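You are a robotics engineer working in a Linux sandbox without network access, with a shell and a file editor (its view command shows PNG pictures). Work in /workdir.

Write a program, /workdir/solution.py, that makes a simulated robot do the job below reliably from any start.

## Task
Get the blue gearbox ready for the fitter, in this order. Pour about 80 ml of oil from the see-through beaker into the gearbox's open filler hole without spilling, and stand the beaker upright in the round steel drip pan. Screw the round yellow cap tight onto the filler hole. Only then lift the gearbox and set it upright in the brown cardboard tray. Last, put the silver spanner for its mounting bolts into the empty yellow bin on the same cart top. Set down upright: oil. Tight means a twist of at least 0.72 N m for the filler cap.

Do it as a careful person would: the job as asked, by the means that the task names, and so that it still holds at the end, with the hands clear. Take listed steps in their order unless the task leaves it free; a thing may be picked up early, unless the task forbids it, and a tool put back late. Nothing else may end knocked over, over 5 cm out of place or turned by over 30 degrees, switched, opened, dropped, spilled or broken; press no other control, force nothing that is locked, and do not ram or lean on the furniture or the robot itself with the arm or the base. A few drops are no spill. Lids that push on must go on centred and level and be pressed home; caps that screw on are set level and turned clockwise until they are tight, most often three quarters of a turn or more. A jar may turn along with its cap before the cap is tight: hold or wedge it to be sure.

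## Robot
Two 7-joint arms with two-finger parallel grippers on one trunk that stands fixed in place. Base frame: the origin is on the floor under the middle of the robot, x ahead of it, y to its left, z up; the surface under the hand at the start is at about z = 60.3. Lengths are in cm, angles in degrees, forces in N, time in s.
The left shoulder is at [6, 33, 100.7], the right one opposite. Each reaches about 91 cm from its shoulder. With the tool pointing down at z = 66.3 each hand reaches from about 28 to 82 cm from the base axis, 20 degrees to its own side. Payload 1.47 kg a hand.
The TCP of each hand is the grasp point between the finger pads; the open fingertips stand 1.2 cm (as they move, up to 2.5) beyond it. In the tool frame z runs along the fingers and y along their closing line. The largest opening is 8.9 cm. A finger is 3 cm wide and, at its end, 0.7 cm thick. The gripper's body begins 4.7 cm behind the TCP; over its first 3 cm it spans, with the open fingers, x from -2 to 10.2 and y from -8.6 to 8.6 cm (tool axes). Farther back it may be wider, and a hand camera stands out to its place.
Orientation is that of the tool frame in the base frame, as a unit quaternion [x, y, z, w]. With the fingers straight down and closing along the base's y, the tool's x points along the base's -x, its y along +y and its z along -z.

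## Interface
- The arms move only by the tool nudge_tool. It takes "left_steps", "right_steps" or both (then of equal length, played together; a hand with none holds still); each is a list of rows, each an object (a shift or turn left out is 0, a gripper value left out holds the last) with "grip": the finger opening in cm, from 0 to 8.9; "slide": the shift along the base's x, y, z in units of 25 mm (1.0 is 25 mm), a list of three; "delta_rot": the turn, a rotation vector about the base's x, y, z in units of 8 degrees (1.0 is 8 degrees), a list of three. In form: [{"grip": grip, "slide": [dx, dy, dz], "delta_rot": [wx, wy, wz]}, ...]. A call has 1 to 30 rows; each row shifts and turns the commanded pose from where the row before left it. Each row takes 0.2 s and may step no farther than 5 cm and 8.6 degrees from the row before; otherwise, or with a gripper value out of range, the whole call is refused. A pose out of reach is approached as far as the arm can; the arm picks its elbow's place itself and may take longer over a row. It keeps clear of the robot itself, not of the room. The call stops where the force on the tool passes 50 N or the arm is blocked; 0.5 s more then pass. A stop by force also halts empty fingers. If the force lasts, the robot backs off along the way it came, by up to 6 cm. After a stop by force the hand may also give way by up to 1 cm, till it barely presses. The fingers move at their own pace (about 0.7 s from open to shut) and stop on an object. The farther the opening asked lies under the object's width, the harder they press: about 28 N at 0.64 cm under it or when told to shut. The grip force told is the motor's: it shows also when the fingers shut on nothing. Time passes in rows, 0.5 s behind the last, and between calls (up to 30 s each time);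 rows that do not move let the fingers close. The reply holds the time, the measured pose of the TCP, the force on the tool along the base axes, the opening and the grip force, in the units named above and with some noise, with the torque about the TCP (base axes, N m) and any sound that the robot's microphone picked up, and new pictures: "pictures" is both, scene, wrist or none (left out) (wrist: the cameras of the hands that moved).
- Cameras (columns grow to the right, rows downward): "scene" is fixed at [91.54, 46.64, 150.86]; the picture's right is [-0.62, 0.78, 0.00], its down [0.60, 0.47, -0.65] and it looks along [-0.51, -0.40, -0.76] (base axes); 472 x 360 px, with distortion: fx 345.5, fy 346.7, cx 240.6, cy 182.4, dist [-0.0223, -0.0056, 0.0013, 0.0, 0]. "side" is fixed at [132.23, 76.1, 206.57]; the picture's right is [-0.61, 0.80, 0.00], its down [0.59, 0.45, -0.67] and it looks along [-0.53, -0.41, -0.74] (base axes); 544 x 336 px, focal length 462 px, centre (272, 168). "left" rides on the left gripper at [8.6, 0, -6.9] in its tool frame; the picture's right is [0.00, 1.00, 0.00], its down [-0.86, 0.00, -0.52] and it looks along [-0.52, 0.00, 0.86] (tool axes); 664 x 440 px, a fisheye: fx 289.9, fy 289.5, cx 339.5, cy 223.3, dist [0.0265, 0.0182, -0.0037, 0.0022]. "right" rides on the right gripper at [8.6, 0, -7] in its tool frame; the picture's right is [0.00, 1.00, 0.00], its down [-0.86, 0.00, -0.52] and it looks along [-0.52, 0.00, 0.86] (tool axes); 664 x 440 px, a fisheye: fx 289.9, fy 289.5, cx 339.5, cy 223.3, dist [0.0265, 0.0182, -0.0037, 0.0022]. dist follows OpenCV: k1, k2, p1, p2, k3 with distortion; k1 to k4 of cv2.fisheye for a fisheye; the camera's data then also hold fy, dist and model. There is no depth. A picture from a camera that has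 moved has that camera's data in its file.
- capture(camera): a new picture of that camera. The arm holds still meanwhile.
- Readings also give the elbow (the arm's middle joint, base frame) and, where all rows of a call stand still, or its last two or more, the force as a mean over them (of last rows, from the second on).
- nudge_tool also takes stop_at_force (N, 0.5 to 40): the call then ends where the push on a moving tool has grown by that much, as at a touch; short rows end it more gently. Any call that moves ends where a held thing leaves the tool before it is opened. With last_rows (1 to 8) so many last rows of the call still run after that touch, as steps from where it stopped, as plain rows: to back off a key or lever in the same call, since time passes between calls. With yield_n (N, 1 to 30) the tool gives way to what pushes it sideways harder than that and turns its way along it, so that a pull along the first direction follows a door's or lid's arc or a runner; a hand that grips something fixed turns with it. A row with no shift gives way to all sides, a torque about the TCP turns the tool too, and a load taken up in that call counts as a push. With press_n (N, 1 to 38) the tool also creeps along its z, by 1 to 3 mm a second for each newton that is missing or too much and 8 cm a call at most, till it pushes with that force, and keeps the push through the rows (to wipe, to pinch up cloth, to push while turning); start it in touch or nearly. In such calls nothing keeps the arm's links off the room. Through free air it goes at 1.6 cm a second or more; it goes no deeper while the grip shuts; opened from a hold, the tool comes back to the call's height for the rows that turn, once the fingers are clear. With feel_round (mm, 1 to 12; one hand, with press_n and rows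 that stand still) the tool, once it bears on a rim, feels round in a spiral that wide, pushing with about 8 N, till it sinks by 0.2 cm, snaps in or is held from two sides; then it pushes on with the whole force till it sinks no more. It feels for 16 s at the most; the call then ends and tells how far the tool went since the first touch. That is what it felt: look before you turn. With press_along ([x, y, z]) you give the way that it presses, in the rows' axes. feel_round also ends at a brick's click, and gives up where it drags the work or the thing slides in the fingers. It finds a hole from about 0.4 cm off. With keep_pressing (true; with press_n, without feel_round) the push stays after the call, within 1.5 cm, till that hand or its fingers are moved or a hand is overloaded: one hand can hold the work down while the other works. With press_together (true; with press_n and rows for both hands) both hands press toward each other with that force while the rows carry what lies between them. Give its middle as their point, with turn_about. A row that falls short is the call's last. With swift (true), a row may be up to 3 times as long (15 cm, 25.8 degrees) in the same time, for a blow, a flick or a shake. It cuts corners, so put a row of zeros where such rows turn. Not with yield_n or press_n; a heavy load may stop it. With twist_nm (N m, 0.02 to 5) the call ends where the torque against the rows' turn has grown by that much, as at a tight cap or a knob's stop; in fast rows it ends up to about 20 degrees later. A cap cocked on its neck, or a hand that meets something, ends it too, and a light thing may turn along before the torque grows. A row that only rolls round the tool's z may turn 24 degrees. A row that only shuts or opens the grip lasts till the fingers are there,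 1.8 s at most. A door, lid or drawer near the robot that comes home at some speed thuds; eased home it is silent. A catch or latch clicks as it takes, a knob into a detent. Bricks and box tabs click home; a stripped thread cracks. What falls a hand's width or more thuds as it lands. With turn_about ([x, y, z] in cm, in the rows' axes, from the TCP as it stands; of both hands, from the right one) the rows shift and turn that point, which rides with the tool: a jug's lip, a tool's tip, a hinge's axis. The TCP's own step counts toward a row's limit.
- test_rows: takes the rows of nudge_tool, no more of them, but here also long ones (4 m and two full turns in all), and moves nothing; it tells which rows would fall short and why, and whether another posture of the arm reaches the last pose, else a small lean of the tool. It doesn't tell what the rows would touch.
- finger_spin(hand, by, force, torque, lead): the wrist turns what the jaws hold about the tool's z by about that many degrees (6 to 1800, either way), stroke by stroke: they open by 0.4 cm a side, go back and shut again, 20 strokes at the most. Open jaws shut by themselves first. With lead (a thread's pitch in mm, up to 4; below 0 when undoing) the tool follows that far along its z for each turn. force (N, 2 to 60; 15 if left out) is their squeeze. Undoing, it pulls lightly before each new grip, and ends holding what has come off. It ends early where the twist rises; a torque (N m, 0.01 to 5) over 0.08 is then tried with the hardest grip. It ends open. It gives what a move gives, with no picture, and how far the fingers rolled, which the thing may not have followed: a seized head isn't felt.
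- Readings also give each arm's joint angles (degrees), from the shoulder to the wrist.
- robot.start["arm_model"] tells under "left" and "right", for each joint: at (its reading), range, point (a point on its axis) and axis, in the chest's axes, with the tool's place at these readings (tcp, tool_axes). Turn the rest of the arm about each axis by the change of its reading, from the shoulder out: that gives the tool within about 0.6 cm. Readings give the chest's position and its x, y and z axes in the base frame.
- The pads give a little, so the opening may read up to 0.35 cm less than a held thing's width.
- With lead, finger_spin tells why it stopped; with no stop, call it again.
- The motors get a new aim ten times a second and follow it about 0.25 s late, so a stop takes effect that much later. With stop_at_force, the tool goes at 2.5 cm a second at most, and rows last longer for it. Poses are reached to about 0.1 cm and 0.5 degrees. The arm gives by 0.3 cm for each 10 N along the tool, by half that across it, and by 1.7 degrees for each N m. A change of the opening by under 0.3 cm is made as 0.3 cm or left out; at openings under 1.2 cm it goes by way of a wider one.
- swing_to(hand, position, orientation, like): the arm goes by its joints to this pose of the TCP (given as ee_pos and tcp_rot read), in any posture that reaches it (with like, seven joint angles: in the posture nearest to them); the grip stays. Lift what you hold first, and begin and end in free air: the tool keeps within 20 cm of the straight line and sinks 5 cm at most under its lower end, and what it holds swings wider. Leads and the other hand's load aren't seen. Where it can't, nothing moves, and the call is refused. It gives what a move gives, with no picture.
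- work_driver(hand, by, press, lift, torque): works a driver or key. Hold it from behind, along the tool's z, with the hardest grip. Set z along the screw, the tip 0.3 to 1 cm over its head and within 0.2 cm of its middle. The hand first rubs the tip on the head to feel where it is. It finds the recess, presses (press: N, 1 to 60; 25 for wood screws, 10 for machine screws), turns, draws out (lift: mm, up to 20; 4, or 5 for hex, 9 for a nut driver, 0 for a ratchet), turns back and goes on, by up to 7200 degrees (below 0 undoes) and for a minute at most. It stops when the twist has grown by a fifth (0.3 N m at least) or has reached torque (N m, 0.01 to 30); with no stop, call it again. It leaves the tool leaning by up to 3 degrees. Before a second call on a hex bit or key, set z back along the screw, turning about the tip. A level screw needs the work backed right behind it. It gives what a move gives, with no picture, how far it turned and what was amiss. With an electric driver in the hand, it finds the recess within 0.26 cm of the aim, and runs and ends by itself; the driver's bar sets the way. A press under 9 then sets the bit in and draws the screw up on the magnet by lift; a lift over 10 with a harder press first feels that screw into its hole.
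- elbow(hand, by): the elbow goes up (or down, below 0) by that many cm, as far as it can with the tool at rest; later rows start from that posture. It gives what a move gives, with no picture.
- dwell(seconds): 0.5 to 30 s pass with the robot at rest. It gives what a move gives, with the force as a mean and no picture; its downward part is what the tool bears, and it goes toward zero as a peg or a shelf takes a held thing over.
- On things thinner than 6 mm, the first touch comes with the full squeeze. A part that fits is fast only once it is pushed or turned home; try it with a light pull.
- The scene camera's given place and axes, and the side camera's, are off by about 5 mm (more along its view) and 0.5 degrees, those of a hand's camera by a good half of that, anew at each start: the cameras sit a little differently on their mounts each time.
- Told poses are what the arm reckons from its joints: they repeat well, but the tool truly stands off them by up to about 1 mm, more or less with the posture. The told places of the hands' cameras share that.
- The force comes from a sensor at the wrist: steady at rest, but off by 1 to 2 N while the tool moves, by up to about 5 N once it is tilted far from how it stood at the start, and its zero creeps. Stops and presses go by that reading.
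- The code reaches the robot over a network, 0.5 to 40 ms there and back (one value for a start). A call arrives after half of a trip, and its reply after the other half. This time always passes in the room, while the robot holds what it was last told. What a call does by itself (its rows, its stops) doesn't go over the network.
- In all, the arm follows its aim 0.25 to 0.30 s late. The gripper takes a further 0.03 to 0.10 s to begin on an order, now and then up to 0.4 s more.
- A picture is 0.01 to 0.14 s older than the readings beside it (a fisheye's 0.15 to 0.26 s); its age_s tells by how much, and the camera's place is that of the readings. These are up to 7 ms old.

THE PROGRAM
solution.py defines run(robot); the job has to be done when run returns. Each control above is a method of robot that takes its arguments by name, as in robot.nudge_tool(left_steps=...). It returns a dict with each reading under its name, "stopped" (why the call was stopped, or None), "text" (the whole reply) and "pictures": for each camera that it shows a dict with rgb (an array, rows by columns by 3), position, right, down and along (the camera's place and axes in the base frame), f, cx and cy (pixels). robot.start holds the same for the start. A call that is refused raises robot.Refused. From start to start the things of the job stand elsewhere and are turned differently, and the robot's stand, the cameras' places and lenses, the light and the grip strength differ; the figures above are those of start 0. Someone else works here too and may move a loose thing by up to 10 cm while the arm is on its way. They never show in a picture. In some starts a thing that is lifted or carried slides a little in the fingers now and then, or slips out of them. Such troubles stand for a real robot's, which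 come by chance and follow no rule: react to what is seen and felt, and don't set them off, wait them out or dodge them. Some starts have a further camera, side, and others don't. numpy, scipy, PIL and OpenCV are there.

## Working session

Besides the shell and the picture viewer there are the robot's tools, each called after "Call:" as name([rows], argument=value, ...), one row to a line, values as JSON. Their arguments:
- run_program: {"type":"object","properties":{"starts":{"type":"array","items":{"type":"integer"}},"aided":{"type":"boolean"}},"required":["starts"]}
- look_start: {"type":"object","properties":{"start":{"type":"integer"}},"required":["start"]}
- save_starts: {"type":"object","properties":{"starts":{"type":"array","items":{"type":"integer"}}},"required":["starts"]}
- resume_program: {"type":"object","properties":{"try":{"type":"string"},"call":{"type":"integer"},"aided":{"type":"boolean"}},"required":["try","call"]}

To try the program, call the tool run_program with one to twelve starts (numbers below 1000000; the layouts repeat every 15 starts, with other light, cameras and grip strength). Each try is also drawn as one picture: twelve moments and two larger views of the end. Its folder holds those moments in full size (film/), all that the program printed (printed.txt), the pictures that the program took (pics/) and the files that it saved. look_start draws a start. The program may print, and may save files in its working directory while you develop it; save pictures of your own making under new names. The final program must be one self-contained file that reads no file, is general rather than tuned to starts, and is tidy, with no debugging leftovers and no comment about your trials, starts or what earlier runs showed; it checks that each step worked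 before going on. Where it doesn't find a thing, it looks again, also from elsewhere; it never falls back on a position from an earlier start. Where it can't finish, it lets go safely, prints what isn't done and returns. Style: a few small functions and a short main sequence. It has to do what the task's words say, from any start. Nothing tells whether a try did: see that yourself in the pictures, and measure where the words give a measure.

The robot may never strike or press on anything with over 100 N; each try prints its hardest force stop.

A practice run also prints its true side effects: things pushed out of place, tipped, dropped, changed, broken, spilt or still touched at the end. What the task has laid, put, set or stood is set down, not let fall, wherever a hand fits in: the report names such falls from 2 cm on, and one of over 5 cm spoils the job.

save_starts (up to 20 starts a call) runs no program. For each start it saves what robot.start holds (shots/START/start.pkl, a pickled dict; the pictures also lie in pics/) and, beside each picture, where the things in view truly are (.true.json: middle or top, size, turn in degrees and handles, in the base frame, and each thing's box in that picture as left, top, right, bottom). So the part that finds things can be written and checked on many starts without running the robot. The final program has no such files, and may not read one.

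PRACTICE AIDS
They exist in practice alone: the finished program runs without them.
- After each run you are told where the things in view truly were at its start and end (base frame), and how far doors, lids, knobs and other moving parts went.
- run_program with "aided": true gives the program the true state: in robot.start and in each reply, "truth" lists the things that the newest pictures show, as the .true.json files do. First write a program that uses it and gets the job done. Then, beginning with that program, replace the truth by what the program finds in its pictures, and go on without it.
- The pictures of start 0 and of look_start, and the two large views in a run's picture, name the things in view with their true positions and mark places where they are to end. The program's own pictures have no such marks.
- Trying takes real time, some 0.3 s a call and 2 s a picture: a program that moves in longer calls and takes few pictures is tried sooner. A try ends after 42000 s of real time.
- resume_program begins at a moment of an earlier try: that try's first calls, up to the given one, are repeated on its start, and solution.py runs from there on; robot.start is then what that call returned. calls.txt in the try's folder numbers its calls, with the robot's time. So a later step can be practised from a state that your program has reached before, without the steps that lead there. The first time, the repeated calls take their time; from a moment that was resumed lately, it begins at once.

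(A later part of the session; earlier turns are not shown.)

```bash
cd /workdir; for s in 0 1 2 4 5 6 7 9 10 11 12 14; do echo == $s $(grep -h "MEASURE_OIL" runs/015_start$s/log.txt | sed 's/.*float64(\([0-9]*\.[0-9]\)[0-9]*), array(\(.*\)))/\1 \2/' | tr -s ' '); done; grep -h "TRUTH" runs/015_start*/log.txt | head -30
```

```text
== 0 193.6 [0.52, 0.04, 2.86] 152.7 [ 1.12, -0.05, 2.16] 150.1 [ 1.12, -0.05, 2.17] 125.1 [ 1.05, -0.03, 1.93] 89.6 [ 1.16, -0.07, 2. ]
== 1 173.0 [0.52, 0. , 2.78] 109.1 [ 0.56, -0.01, 2.8 ] 99.3 [ 0.53, -0.03, 2.77] 95.6 [ 0.51, -0.03, 2.79]
== 2 159.0 [ 0.52, -0.03, 2.71] 83.5 [ 0.57, -0. , 2.71]
== 4 166.6 [ 0.53, -0. , 2.82] 167.9 [ 0.52, -0.02, 2.76] 167.9 [ 0.49, -0.02, 2.77] 170.5 [ 0.44, -0.01, 2.86] 174.3 [0.33, 0.02, 2.86] 170.5 [0.36, 0.07, 2.87] 93.2 [0.34, 0.04, 2.87] 85.9 [0.38, 0.02, 2.86]
== 5 142.6 [0.44, 0.01, 2.91] 65.6 [0.42, 0.03, 2.9 ] 69.1 [0.48, 0.01, 2.77] 63.2 [ 0.49, -0.02, 2.74]
== 6 208.0 [ 0.48, -0.06, 2.79] 189.7 [1.01, 0.03, 2.66] 180.7 [1.02, 0.02, 2.65] 137.6 [0.9 , 0.01, 2.53] 143.8 [ 0.91, -0.01, 2.5 ] 135.1 [ 0.83, -0. , 2.47] 133.8 [ 0.59, -0.04, 2.74] 140.1 [ 0.56, -0.04, 2.85] 135.1 [ 0.48, -0.05, 2.74] 122.6 [0.76, 0.01, 2.69]
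== 7 145.1 [ 0.46, -0.05, 2.76] 72.7 [0.42, 0.06, 2.77] 72.7 [0.41, 0.04, 2.76] 69.1 [0.41, 0.03, 2.77]
== 9 164.1 [ 0.73, -0.03, 2.74] 83.5 [0.74, 0.06, 2.76]
== 10 167.9 [0.65, 0.04, 2.7 ] 79.9 [ 0.66, -0.03, 2.71]
== 11 164.1 [ 0.48, -0.02, 2.75] 165.3 [ 0.5 , -0.01, 2.82] 161.5 [ 0.41, -0.04, 2.82] 164.1 [ 0.53, -0.03, 2.79]
== 12 167.9 [0.51, 0.03, 2.94] 166.6 [0.44, 0.06, 2.82] 165.3 [0.46, 0.06, 2.79] 161.5 [0.48, 0.03, 2.86]
== 14 152.7 [0.55, 0.01, 2.78] 79.9 [ 0.56, -0. , 2.83] 72.7 [ 0.44, -0. , 2.9 ]
   TRUTH cap [ 50.  -20.4 -90. ] -> [30.1 -5.8 75. ] z 84.8
   TRUTH cap [30.1 -5.8 75. ] -> [ 50.  -20.4 -90. ] z 61.1
   TRUTH cap [ 50.  -20.4 -90. ] -> [30.1 -5.7 86. ] z 84.7
   TRUTH cap [29.9 -5.8 86. ] -> [ 50.1 -20.4 -94. ] z 61.1
   TRUTH cap [ 50.1 -20.4 -94. ] -> [30.1 -5.9 85. ] z 84.8
   TRUTH cap [30.  -5.9 84. ] -> [ 50.1 -20.5 -90. ] z 61.1
   TRUTH cap [ 50.1 -20.5 -90. ] -> [30.2 -5.9 86. ] z 84.8
   TRUTH cap [ 51.4 -23.  -90. ] -> [45.5 -5.  90. ] z 84.8
   TRUTH gearbox [45.17 -5.   92.  ] -> [64.21 -5.36 93.  ] z 71.2
   TRUTH cap [45.2 -4.9  4. ] -> [64.2 -5.3  5. ] z 76.6
   TRUTH cap [ 55.  -24.7 -90. ] -> [ 37.7 -10.8  80. ] z 84.7
   TRUTH cap [ 37.8 -10.8  80. ] -> [ 55.1 -24.7 -93. ] z 61.1
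   TRUTH cap [ 55.1 -24.7 -93. ] -> [ 37.8 -10.9  77. ] z 84.9
   TRUTH cap [ 37.8 -10.8  77. ] -> [ 55.1 -24.7 -94. ] z 61.1
   TRUTH cap [ 55.1 -24.7 -94. ] -> [ 37.8 -10.9  74. ] z 84.7
   TRUTH cap [ 37.8 -10.8  74. ] -> [ 55.1 -24.7 -97. ] z 61.1
   TRUTH cap [ 55.1 -24.7 -97. ] -> [ 37.7 -10.9  75. ] z 84.7
   TRUTH gearbox [ 37.56 -10.85  56.  ] -> [ 41.09 -12.     6.  ] z 66.2
   TRUTH cap [ 37.6 -10.8  88. ] -> [ 41.2 -12.   37. ] z 71.7
   TRUTH gearbox [ 41.09 -12.     6.  ] -> [ 64.59 -19.5    6.  ] z 68.9
   TRUTH cap [ 41.2 -12.   37. ] -> [ 67.3 -19.2  40. ] z 74.7
   TRUTH tray [  74.1  -22.3 -176. ] -> [  73.5  -21.9 -174. ] z 62.8
   TRUTH bin [75.8 28.6 82. ] -> [72.5 21.4 80. ] z 66.8
   TRUTH cap [ 55.  -13.6 -90. ] -> [36.1 -9.7 51. ] z 84.7
   TRUTH cap [36.  -9.5 53. ] -> [ 54.9 -13.6 -90. ] z 61.1
   TRUTH cap [ 54.9 -13.6 -90. ] -> [36.  -9.6 41. ] z 84.8
   TRUTH cap [35.9 -9.5 43. ] -> [ 54.9 -13.6 -90. ] z 61.1
   TRUTH cap [ 54.9 -13.6 -90. ] -> [36.1 -9.7 50. ] z 84.9
   TRUTH cap [35.9 -9.5 52. ] -> [ 54.9 -13.5 -90. ] z 61.1
   TRUTH cap [ 54.9 -13.5 -90. ] -> [36.2 -9.6 44. ] z 84.8
```

```bash
cd /workdir; for s in 1 10; do echo == $s; awk '/fit_cap\/set_cap_on\/touch_down/{buf=""} {buf=buf"\n"$0} />>> Could not set/{print buf; exit}' runs/015_start$s/log.txt | grep -v "approach\|get_clear" | sed 's/pack_gearbox\///; s/carry_gearbox\///' | cut -c1-330; done
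```

```text
== 1

#156 t297 r6 fit_cap/set_cap_on/touch_down  | R11 [45.2 -5.0 73.5 175.6 -0.0 0.0] F[-0.5 -0.5 -0.4] T[0.04 -0.05 -0.01] w6.38 g28.0 q[3 31 32 124 -30 32 -119]
   NOTE stopped in row 7 (right hand): the force on the tool changed by as much as was asked; the commanded pose now lies on the row's line, as far along as the tool got | stopped in row 7 (right hand): the force on the tool changed by as much as was asked; the commanded pose now lies on the row's line, as far along as the tool 
#157 t298 r3 fit_cap/grip  | R1 [45.3 -5.0 73.7 175.6 -0.0 0.1] F[-0.4 -0.1 -0.1] T[0.02 -0.01 -0.01] w6.38 g27.6 q[3 31 32 124 -30 33 -119]
#158 t304 r23 fit_cap  | R29 [45.5 -4.9 73.4 35.7 0.2 -0.1] F[0.0 -2.1 10.1] T[0.01 0.02 0.07] w6.38 g27.5 q[30 27 5 125 -4 28 3]
#159 t310 r22 fit_cap  | R29 [45.4 -5.2 73.2 -104.5 0.1 -0.1] F[-3.9 -5.2 11.8] T[-0.01 0.15 0.07] w6.38 g27.9 q[59 29 -23 125 22 30 124]
#160 t312 r4 fit_cap/grip  | R1 [45.4 -5.2 73.2 -104.5 0.1 -0.1] F[0.1 -0.2 0.0] T[0.03 0.02 0.0] w8.02 g0.1 q[59 29 -23 125 22 30 124]
#161 t317 r13 fit_cap  | R26 [45.3 -4.8 72.8 35.6 -0.1 0.1] F[0.0 -0.2 0.1] T[0.02 0.0 0.0] w8.02 g0.0 q[30 28 6 125 -6 28 4]
#162 t323 r13 fit_cap  | R26 [45.2 -4.7 72.8 175.6 -0.4 0.2] F[0.0 -0.1 0.1] T[0.02 0.02 -0.01] w8.02 g0.0 q[2 33 33 124 -34 33 -116]
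#163 t325 r5 fit_cap/grip  | R1 [45.3 -5.0 72.8 175.5 -0.1 0.7] F[-1.2 -4.2 3.8] T[-0.21 -0.08 0.02] w6.35 g27.7 q[2 33 33 123 -34 33 -116]
#164 t329 r15 fit_cap  | R29 [45.4 -4.8 72.8 101.8 -0.2 0.9] F[-0.3 0.1 0.0] T[0.04 0.08 -0.43] w6.35 g27.8 q[15 30 20 124 -19 30 -53]
   NOTE stopped in row 17 (right hand): the torque grew by the amount asked; the commanded pose is now the measured one | stopped in row 17 (right hand): the torque grew by the amount asked; the commanded pose is now the measured one
#165 t330 r3 fit_cap/grip  | R1 [45.4 -4.8 72.8 102.3 -0.2 0.8] F[0.2 -0.5 0.1] T[0.07 0.04 -0.01] w7.94 g0.0 q[15 30 20 124 -19 30 -53]
#166 t331 r3 fit_cap/rise  | R5 [45.4 -4.9 86.3 102.3 -0.2 0.8] F[0.0 -0.4 -0.1] T[0.06 0.02 -0.01] w7.94 g0.1 q[9 12 27 122 -7 49 -62]
  FIND capped gearbox fit_cap/relocate/find v39 z86 err [-0.2   0.04  0.49] sure 2.12 (0.4s)
   cost 1.9 hold the gearbox
   PLAN_TIGHTENING {'right': array([  0.  ,  10.49,  66.41, 270.  ,  65.  ,   0.  ]), 'left': array([  0. ,   0. ,  73.2, 260. ,   0. ,   0. ])}
#195 t370 r3 tighten_cap/grip  | R1 [44.7 -15.4 66.4 86.5 65.0 0.2] F[0.8 -0.7 0.0] T[0.02 -0.11 0.14] w2.39 g27.7 q[34 57 -36 127 105 93 -170]
#196 t371 r6 tighten_cap/grip  | L1 [45.3 -4.9 73.2 76.5 0.2 0.0] F[2.5 1.1 0.4] T[0.01 -0.01 -0.02] w6.35 g27.6 q[20 39 26 109 -26 38 138]
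#197 t373 r4 tighten_cap  | L3 [45.3 -4.9 73.2 75.0 0.1 -0.1] F[1.9 1.1 0.6] T[0.06 -0.4 0.56] w6.35 g28.0 q[19 39 26 109 -27 38 137]
#198 t374 r4 tighten_cap  | L3 [45.3 -4.9 73.2 74.1 0.1 -0.2] F[-0.5 1.0 0.6] T[-0.07 -0.43 0.66] w6.35 g27.3 q[19 39 26 109 -27 38 136]
#199 t375 r4 tighten_cap  | L3 [45.3 -4.9 73.2 73.4 0.1 -0.2] F[1.2 2.0 0.6] T[-0.08 -0.39 0.7] w6.35 g27.6 q[19 39 26 109 -27 38 136]
#200 t376 r4 tighten_cap  | L3 [45.3 -4.9 73.2 72.0 0.1 -0.2] F[2.0 2.1 0.6] T[-0.08 -0.36 0.75] w6.35 g27.5 q[19 39 26 109 -27 38 134]
#201 t377 r4 tighten_cap  | L3 [45.3 -4.9 73.2 71.4 0.1 -0.2] F[-0.3 1.5 0.5] T[-0.1 -0.37 0.79] w6.35 g27.7 q[19 39 27 109 -27 38 134]
#202 t378 r4 tighten_cap  | L3 [45.3 -4.9 73.2 70.5 0.1 -0.2] F[1.6 2.1 0.5] T[-0.08 -0.42 0.83] w6.35 g27.5 q[19 39 27 109 -28 38 133]
#203 t380 r4 tighten_cap  | L3 [45.3 -4.9 73.2 69.5 0.1 -0.2] F[1.7 2.3 0.6] T[-0.09 -0.37 0.92] w6.35 g27.6 q[19 39 27 109 -28 38 132]
#204 t381 r3 tighten_cap/grip  | L1 [45.3 -4.9 73.2 67.7 -0.0 0.2] F[0.1 0.0 0.5] T[0.02 0.01 0.0] w7.94 g0.1 q[18 39 27 109 -28 39 130]
#205 t382 r3 tighten_cap/grip  | R1 [44.6 -15.4 66.5 86.6 65.1 0.1] F[0.2 -0.4 -0.1] T[0.03 0.01 0.02] w4.98 g0.0 q[34 57 -36 127 105 93 -170]
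#206 t383 r3 tighten_cap/rise  | L5 [45.3 -4.9 86.3 67.7 -0.0 0.2] F[0.2 0.1 0.4] T[0.01 0.01 0.0] w7.94 g0.0 q[12 25 36 107 -18 54 124]
#207 t385 r4 tighten_cap/rise  | R7 [44.6 -15.4 86.3 86.6 65.1 0.1] F[0.0 -0.2 0.0] T[0.0 0.0 -0.01] w4.98 g0.1 q[52 18 -57 141 84 81 -150]
   cost 5.3 line the gearbox up
   PLAN_SLIDE [45.3  -4.93 87.15]
#212 t395 r3 slide_gearbox/grip  | R1 [42.0 -45.0 100.0 -0.0 -0.1 0.1] F[-0.1 -0.5 0.0] T[0.07 -0.01 0.0] w8.89 g0.0 q[-17 -18 -1 130 0 68 -18]
   cost 0.4 reach the capped gearbox
#226 t414 r3 slide_gearbox/grip  | R1 [45.4 -4.9 73.2 75.8 -0.1 -0.2] F[-0.1 -0.6 0.0] T[0.09 -0.01 0.01] w6.38 g28.5 q[18 28 17 125 -17 29 -28]
#227 t416 r4 slide_gearbox  | R2 [45.4 -4.9 73.2 75.8 -0.1 -0.2] F[1.2 0.9 -3.0] T[0.08 -0.05 0.0] w6.38 g27.7 q[18 28 17 125 -17 29 -28]
#228 t417 r3 slide_gearbox  | R2 [45.4 -4.9 73.2 75.8 -0.1 -0.2] F[1.5 1.2 -6.1] T[0.09 -0.06 0.0] w6.38 g28.0 q[18 28 17 125 -17 29 -28]
#229 t418 r2 slide_gearbox  | R2 [45.4 -4.9 73.2 75.8 -0.1 -0.2] F[2.1 1.5 -8.8] T[0.11 -0.05 0.0] w6.38 g27.4 q[18 28 17 125 -17 29 -28]
#230 t422 r12 slide_gearbox  | R18 [45.4 -5.0 73.2 31.3 0.2 -0.2] F[-0.2 -0.5 -10.0] T[0.01 -0.05 0.15] w6.38 g27.3 q[27 27 8 126 -9 28 10]
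#231 t426 r13 slide_gearbox  | R18 [45.3 -5.0 73.1 -13.6 0.0 -0.2] F[-1.4 -1.0 -12.2] T[0.12 -0.04 0.16] w6.35 g27.0 q[36 27 0 125 0 28 50]
#232 t429 r6 slide_gearbox/grip  | R1 [45.3 -4.9 73.0 -13.6 0.0 -0.2] F[0.2 -0.4 -0.1] T[0.07 0.03 0.0] w8.89 g0.0 q[36 27 0 125 0 28 50]
#233 t430 r3 slide_gearbox/rise  | R5 [45.4 -5.0 86.8 -13.6 0.2 -0.3] F[0.1 -0.3 -0.5] T[0.04 0.02 0.0] w8.89 g0.1 q[35 10 0 122 0 48 50]
  FIND capped gearbox slide_gearbox/relocate/find v52 z87 err [-0.02  0.07 -0.9 ] sure 2.14 (0.5s)
#236 t434 r6 slide_gearbox/park/swing swing_to | R0 [42.0 -44.9 100.0 -0.0 -0.1 0.1] F[-0.1 -0.4 0.1] T[0.06 0.0 -0.01] w8.89 g0.0 q[-18 -18 -1 130 0 68 -18]
   cost 2.1 line the gearbox up
   PLAN_SLIDE None
   cost 4.6 carry the gearbox
   PLAN_SQUEEZE {'left': array([  6.07,   0.96,  67.17, 189.  ,  45.  ,   0.  ]), 'right': array([ -5.96,   1.49,  67.17, 346.  ,  45.  ,   0.  ])}
#259 t466 r2 __init__  | L4 [44.2 0.3 67.2 -79.2 45.0 0.0] F[0.0 1.4 1.1] T[0.0 0.0 -0.03] w8.89 g0.0 q[43 39 -11 126 118 41 -156] | R4 [44.0 -10.0 67.2 77.5 44.9 -0.0] F[0.1 -0.5 0.0] T[0.03 0.02 0.01] w8.89 g0.0 q[40 36 -20 135 113 50 -160]
#260 t469 r7 __init__/press  | L10 [44.3 -0.2 67.1 -78.6 43.9 0.2] F[-7.1 32.9 12.4] T[-0.28 -0.18 -0.24] w8.97 g1.1 q[44 39 -11 125 119 39 -155] | R10 [44.1 -9.6 67.2 76.5 43.8 -0.2] F[-3.7 -31.6 6.8] T[0.29 0.1 0.41] w8.97 g1.4 q[41 36 -20 135 115 48 -159]
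#261 t471 r6 haul/move  | L9 [44.1 -0.0 68.3 -78.3 42.2 -1.4] F[0.3 32.4 -12.7] T[0.03 0.54 -0.27] w8.97 g0.8 q[44 37 -10 126 115 37 -150] | R9 [44.0 -9.4 68.9 76.4 42.8 -0.7] F[-0.4 -31.5 -9.1] T[-0.19 -0.46 0.25] w8.97 g1.3 q[42 32 -20 136 113 45 -157]
#262 t473 r5 haul/move  | L8 [44.3 -0.2 74.4 -78.0 42.1 -1.0] F[0.9 33.5 -16.3] T[0.17 0.26 -0.2] w8.97 g0.4 q[45 26 -10 130 107 33 -141] | R8 [44.2 -9.5 74.8 76.4 43.4 -0.3] F[-1.0 -32.5 -5.5] T[0.02 -0.17 0.29] w8.97 g1.3 q[42 20 -21 140 104 41 -148]
#263 t476 r6 haul/move  | L8 [53.9 -0.1 74.4 -78.0 42.1 -0.6] F[1.5 33.0 -16.8] T[0.21 0.15 -0.32] w8.97 g0.9 q[40 36 -13 114 94 37 -130] | R8 [53.8 -9.5 74.7 76.2 43.6 0.0] F[-1.0 -32.0 -4.5] T[0.03 -0.01 0.4] w8.97 g0.8 q[37 32 -22 123 94 46 -138]
#264 t478 r9 haul/move  | L8 [63.4 -0.6 74.8 -78.3 42.6 -0.3] F[0.2 0.9 3.4] T[0.14 0.04 -0.02] w8.89 g0.0 q[35 48 -14 94 83 43 -118] | R8 [63.4 -9.4 74.8 76.3 43.3 -0.4] F[0.3 0.9 1.1] T[-0.12 0.01 0.0] w8.89 g0.0 q[32 44 -22 103 87 50 -128]
   NOTE stopped in row 8 (left hand): the arm was blocked (hand on something outside); the commanded pose is now the measured one | stops so far: 1 stopped in row 8 (left hand): the arm was blocked (hand on something outside); the commanded pose is now the measured one
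#265 t480 r7 release  | L4 [63.1 1.3 74.5 -78.0 42.2 -0.5] F[0.1 1.0 1.1] T[0.01 0.02 -0.03] w8.89 g0.0 q[34 46 -15 96 83 43 -120] | R4 [62.9 -11.0 74.8 76.1 43.0 -0.3] F[0.0 -0.3 -0.2] T[0.05 0.01 0.0] w8.89 g0.1 q[31 43 -22 105 86 50 -129]
   NOTE None | stops so far: 1
#266 t482 r9 release  | L8 [63.2 0.9 86.3 -78.4 42.8 -0.1] F[0.1 1.5 1.0] T[-0.06 0.0 -0.03] w8.89 g0.1 q[37 33 -20 100 72 47 -108] | R8 [63.0 -10.9 86.3 76.1 43.0 -0.3] F[0.1 -0.4 0.0] T[0.04 0.02 0.0] w8.89 g0.0 q[35 29 -28 107 74 53 -116]
   NOTE None | stops so far: 1
>>> Could not set the gearbox in the tray: the carry was stopped: stopped in row 8 (left hand): the arm was blocked (hand on something outside); the commanded pose is now the measured one
== 10

#289 t542 r5 fit_cap/set_cap_on/touch_down  | R11 [37.4 -10.7 73.6 176.4 0.5 -0.3] F[-0.8 -0.3 0.0] T[0.01 0.0 0.0] w6.33 g24.9 q[23 14 11 146 -6 20 -137]
   NOTE stopped in row 7 (right hand): the force on the tool changed by as much as was asked; the commanded pose now lies on the row's line, as far along as the tool got | stopped in row 7 (right hand): the force on the tool changed by as much as was asked; the commanded pose now lies on the row's line, as far along as the tool 
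#290 t543 r2 fit_cap/grip  | R1 [37.4 -10.7 73.6 175.9 0.1 0.0] F[-2.4 1.0 0.7] T[0.03 0.06 -0.01] w6.33 g24.8 q[24 14 10 146 -7 20 -136]
#291 t549 r21 fit_cap  | R29 [37.6 -10.6 73.4 36.3 0.3 0.3] F[-1.5 -1.2 10.3] T[0.16 0.2 0.05] w6.33 g24.8 q[49 15 -13 146 11 19 -9]
#292 t556 r18 fit_cap  | R29 [37.5 -10.9 73.2 -103.8 0.4 0.1] F[-3.5 -4.1 10.0] T[0.0 0.0 0.07] w6.33 g24.8 q[78 20 -38 145 31 23 116]
#293 t557 r3 fit_cap/grip  | R1 [37.5 -10.9 73.2 -103.8 0.4 0.1] F[-0.1 -0.1 0.0] T[0.02 -0.01 0.0] w8.04 g0.0 q[78 20 -38 145 31 23 116]
#294 t562 r9 fit_cap  | R26 [37.5 -10.6 72.8 36.3 0.3 -0.1] F[-0.2 -0.3 0.1] T[0.04 -0.02 0.0] w8.04 g0.0 q[45 16 -8 146 7 18 -6]
#295 t568 r9 fit_cap  | R26 [37.4 -10.5 72.8 176.3 0.4 -0.6] F[-0.1 -0.2 -0.2] T[0.02 0.0 -0.01] w8.04 g0.1 q[15 16 18 146 -14 19 -131]
#296 t570 r5 fit_cap/grip  | R1 [37.5 -10.7 72.9 176.1 0.2 -0.2] F[-1.0 -4.6 1.7] T[-0.01 -0.03 0.01] w6.37 g24.8 q[15 16 18 146 -14 19 -131]
#297 t573 r11 fit_cap  | R29 [37.5 -10.6 72.8 116.5 0.2 -0.4] F[-0.1 -0.7 0.1] T[0.02 0.02 -0.44] w6.37 g25.1 q[27 16 7 146 -6 18 -77]
   NOTE stopped in row 15 (right hand): the torque grew by the amount asked; the commanded pose is now the measured one | stopped in row 15 (right hand): the torque grew by the amount asked; the commanded pose is now the measured one
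#298 t574 r2 fit_cap/grip  | R1 [37.5 -10.6 72.8 117.1 0.2 -0.4] F[-0.1 -0.1 -0.1] T[0.0 -0.01 0.0] w7.96 g0.0 q[27 16 7 146 -6 18 -78]
#299 t576 r3 fit_cap/rise  | R5 [37.4 -10.6 86.4 117.1 0.2 -0.5] F[-0.3 0.1 -0.2] T[-0.02 -0.04 0.0] w7.96 g0.1 q[25 -7 11 144 2 43 -83]
  FIND capped gearbox fit_cap/relocate/find v69 z86 err [-0.06  0.04  0.49] sure 2.20 (0.4s)
   cost 1.8 hold the gearbox
   PLAN_TIGHTENING {'left': array([ 12.39,  -0.  ,  66.41, 180.  ,  65.  ,   0.  ]), 'right': array([  0. ,   0. ,  73.2, 320. ,   0. ,   0. ])}
#328 t613 r3 tighten_cap/grip  | L1 [44.4 -0.5 66.4 -123.5 65.0 -0.0] F[-1.2 0.1 0.6] T[0.08 -0.2 0.29] w1.81 g24.5 q[45 67 -34 95 90 96 -159]
#329 t614 r5 tighten_cap/grip  | R1 [37.6 -10.7 73.2 16.6 0.2 -0.1] F[-0.2 0.0 0.1] T[0.0 -0.03 0.0] w6.33 g24.5 q[8 17 24 146 -20 20 34]
#330 t616 r4 tighten_cap  | R3 [37.6 -10.7 73.2 14.9 0.2 -0.1] F[-0.1 -0.7 0.5] T[0.03 0.03 0.62] w6.33 g24.8 q[8 16 24 146 -20 20 35]
#331 t617 r4 tighten_cap  | R3 [37.6 -10.7 73.2 14.1 0.2 -0.1] F[0.1 -0.6 0.3] T[0.0 0.03 0.67] w6.33 g25.2 q[8 16 24 146 -20 20 36]
#332 t618 r3 tighten_cap  | R3 [37.6 -10.7 73.2 13.4 0.2 -0.1] F[-1.9 1.4 0.7] T[-0.03 0.04 0.68] w6.33 g24.2 q[8 16 24 146 -20 20 37]
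#333 t619 r4 tighten_cap  | R3 [37.6 -10.7 73.2 12.2 0.1 -0.4] F[-2.1 1.6 0.6] T[-0.13 0.0 0.77] w6.33 g25.0 q[9 16 23 146 -20 20 38]
#334 t620 r4 tighten_cap  | R3 [37.6 -10.7 73.2 11.5 0.1 -0.5] F[-0.4 1.5 0.1] T[-0.39 -0.07 0.78] w6.33 g24.7 q[9 16 23 146 -20 21 39]
#335 t621 r4 tighten_cap  | R3 [37.6 -10.7 73.2 10.4 0.1 -0.6] F[-0.3 1.7 0.0] T[-0.44 -0.05 0.81] w6.33 g25.1 q[10 16 23 145 -20 21 40]
#336 t622 r4 tighten_cap  | R3 [37.6 -10.7 73.2 9.8 0.1 -0.7] F[-1.5 3.0 0.0] T[-0.5 -0.05 0.87] w6.33 g24.4 q[10 16 23 145 -20 21 40]
#337 t623 r4 tighten_cap  | R3 [37.6 -10.7 73.2 8.8 0.1 -0.8] F[-1.8 2.8 0.0] T[-0.44 -0.04 0.9] w6.33 g24.7 q[10 16 22 145 -20 21 41]
#338 t624 r2 tighten_cap/grip  | R1 [37.6 -10.8 73.2 6.8 0.2 0.3] F[-0.1 -0.1 0.1] T[0.0 0.0 0.01] w8.04 g0.0 q[9 16 23 146 -18 20 42]
#339 t626 r2 tighten_cap/grip  | L1 [44.5 -0.5 66.4 -123.6 65.0 -0.0] F[-1.3 0.5 0.4] T[0.04 -0.14 0.15] w4.96 g0.1 q[45 67 -34 95 90 96 -160]
#340 t627 r2 tighten_cap/rise  | R5 [37.6 -10.8 86.3 6.8 0.2 0.2] F[0.0 -0.1 -0.2] T[-0.01 0.01 0.01] w8.04 g0.0 q[5 -8 30 143 6 44 24]
#341 t629 r3 tighten_cap/rise  | L7 [44.4 -0.4 86.3 -123.6 64.9 0.0] F[-1.3 0.5 0.7] T[0.06 -0.16 0.14] w4.96 g0.0 q[54 40 -45 107 79 101 -147]
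   cost 6.8 line the gearbox up
   PLAN_SLIDE [ 41.2  -11.9    4.15]
   cost 0.4 reach the capped gearbox
#359 t654 r4 slide_gearbox/grip  | R1 [37.6 -10.8 73.2 57.5 -0.1 -0.2] F[-0.2 0.0 0.1] T[-0.02 0.01 0.01] w6.37 g24.7 q[13 16 19 146 -16 20 -11]
#360 t656 r4 slide_gearbox  | R2 [37.6 -10.8 73.2 57.5 -0.1 -0.2] F[0.4 0.5 -0.7] T[-0.01 0.0 0.01] w6.37 g24.4 q[13 16 19 146 -16 20 -11]
#361 t657 r2 slide_gearbox  | R2 [37.6 -10.8 73.2 57.5 -0.1 -0.2] F[0.9 1.0 -3.9] T[-0.01 -0.02 0.01] w6.37 g24.5 q[13 16 19 146 -16 20 -11]
#362 t658 r2 slide_gearbox  | R2 [37.6 -10.8 73.2 57.5 -0.1 -0.2] F[1.3 1.5 -7.3] T[-0.01 -0.04 0.01] w6.37 g24.6 q[13 16 19 146 -16 20 -11]
#363 t663 r44 slide_gearbox  | R24 [41.1 -12.0 73.0 5.4 -0.2 -0.2] F[-0.7 -0.1 -15.5] T[-0.01 -0.02 0.05] w6.37 g24.5 q[21 18 9 141 -8 21 31]
#364 t666 r11 slide_gearbox/grip  | R1 [41.2 -11.9 72.9 5.3 -0.2 -0.2] F[-0.2 0.0 -0.1] T[-0.01 -0.02 0.01] w8.87 g0.1 q[21 18 8 141 -8 21 31]
#365 t667 r5 slide_gearbox/rise  | R5 [41.1 -12.0 86.9 5.4 0.1 -0.2] F[-0.4 0.1 0.0] T[-0.03 -0.05 0.0] w8.83 g0.1 q[19 -3 12 138 1 45 25]
   TRUTH gearbox [ 37.56 -10.85  56.  ] -> [ 41.09 -12.     6.  ] z 66.2
   TRUTH cap [ 37.6 -10.8  88. ] -> [ 41.2 -12.   37. ] z 71.7
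  FIND capped gearbox slide_gearbox/relocate/find v82 z87 err [ 0.01 -0.09 -0.39] sure 2.10 (0.4s)
#368 t671 r11 slide_gearbox/park/swing swing_to | R0 [42.0 -45.0 99.9 0.1 -0.1 0.0] F[-0.1 0.1 -0.1] T[-0.02 0.0 0.0] w8.87 g0.0 q[-18 -18 -1 130 0 68 -18]
   cost 3.6 line the gearbox up
   PLAN_SLIDE None
#369 t672 r6 __init__/grip  | L1 [42.0 45.0 100.0 -0.1 -0.2 -0.0] F[-1.0 0.3 0.7] T[-0.03 -0.16 -0.01] w8.87 g0.1 q[-18 -18 -1 130 0 68 -18]
   cost 6.1 carry the gearbox
   PLAN_SQUEEZE {'left': array([ -2.3 ,   5.69,  67.17, 292.  ,  45.  ,   0.  ]), 'right': array([ -0.85,  -6.08,  67.17, 442.  ,  45.  ,   0.  ])}
#392 t704 r5 __init__  | L4 [38.7 -7.3 67.1 -63.3 45.1 0.2] F[-1.1 0.4 0.6] T[0.0 -0.08 0.06] w8.87 g0.0 q[75 42 -24 127 153 36 -151] | R4 [40.8 -17.2 67.1 86.7 44.9 -0.2] F[-0.5 -0.2 0.3] T[-0.06 -0.05 -0.02] w8.87 g0.0 q[34 36 -27 140 98 59 -167]
#393 t706 r7 __init__/press  | L10 [39.0 -7.7 67.0 -62.5 44.1 0.1] F[-15.3 32.2 15.9] T[-0.32 -0.19 -0.13] w8.97 g1.6 q[75 42 -23 125 153 33 -150] | R10 [40.7 -16.7 67.2 85.5 44.1 0.0] F[4.3 -29.4 0.5] T[0.02 -0.03 0.21] w8.97 g1.5 q[36 35 -27 140 100 57 -166]
#394 t708 r6 haul/move  | L9 [38.8 -7.6 68.3 -62.4 42.5 -1.6] F[-9.3 30.8 -6.6] T[-0.44 0.76 -0.23] w8.97 g1.2 q[74 39 -22 125 148 30 -146] | R9 [40.6 -16.6 69.0 85.2 43.2 -0.6] F[7.4 -30.6 -15.1] T[-0.31 -0.46 0.1] w8.97 g2.2 q[37 30 -27 143 98 54 -164]
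#395 t710 r5 haul/move  | L7 [39.0 -7.7 74.3 -62.3 42.1 -1.0] F[-8.7 31.8 -11.0] T[-0.18 0.58 -0.19] w8.97 g1.3 q[74 29 -22 128 142 22 -142] | R7 [40.7 -16.7 74.8 85.3 43.7 -0.0] F[7.0 -31.7 -10.6] T[-0.13 -0.16 0.15] w8.97 g1.6 q[38 18 -30 147 88 50 -154]
#396 t713 r6 haul/move  | L10 [49.0 -12.2 74.2 -62.6 42.3 -1.2] F[-10.7 29.6 -9.3] T[-0.23 0.49 -0.37] w8.97 g1.0 q[64 41 -18 108 120 21 -123] | R10 [50.7 -21.2 74.8 85.0 43.5 -0.1] F[8.7 -29.4 -12.3] T[-0.23 -0.16 0.06] w8.97 g2.1 q[29 30 -32 128 80 60 -148]
#397 t716 r7 haul/move  | L10 [59.0 -16.4 73.9 -62.7 42.1 -2.3] F[7.5 -3.6 0.0] T[-0.05 -0.55 -0.16] w8.87 g0.4 q[57 56 -18 84 96 24 -97] | R10 [60.7 -25.2 74.8 84.8 43.1 -0.8] F[1.5 -0.7 2.0] T[-0.1 -0.62 -0.32] w8.87 g1.6 q[19 43 -30 106 75 67 -141]
   NOTE stopped in row 10 (left hand): the arm was blocked (hand on something outside); the commanded pose is now the measured one | stops so far: 1 stopped in row 10 (left hand): the arm was blocked (hand on something outside); the commanded pose is now the measured one
#398 t717 r8 release  | L4 [58.1 -15.0 73.7 -62.6 41.9 -2.0] F[-1.1 0.4 0.2] T[-0.04 -0.1 0.05] w8.87 g0.1 q[56 53 -17 88 99 23 -102] | R4 [60.4 -26.8 74.7 84.7 43.2 -0.7] F[-0.4 0.1 0.3] T[-0.09 -0.04 -0.03] w8.87 g0.1 q[18 44 -30 105 74 68 -142]
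   NOTE None | stops so far: 1
#399 t720 r10 release  | L9 [58.4 -15.1 86.4 -62.5 42.3 -2.6] F[-1.2 0.3 0.9] T[0.04 -0.09 0.07] w8.87 g0.0 q[61 39 -25 95 80 27 -82] | R9 [60.5 -26.7 86.3 84.9 43.1 -0.7] F[-0.4 -0.2 0.3] T[-0.06 -0.04 -0.03] w8.87 g0.1 q[22 30 -36 107 65 73 -131]
   NOTE None | stops so far: 1
>>> Could not set the gearbox in the tray: the carry was stopped: stopped in row 10 (left hand): the arm was blocked (hand on something outside); the commanded pose is now the measured one
```

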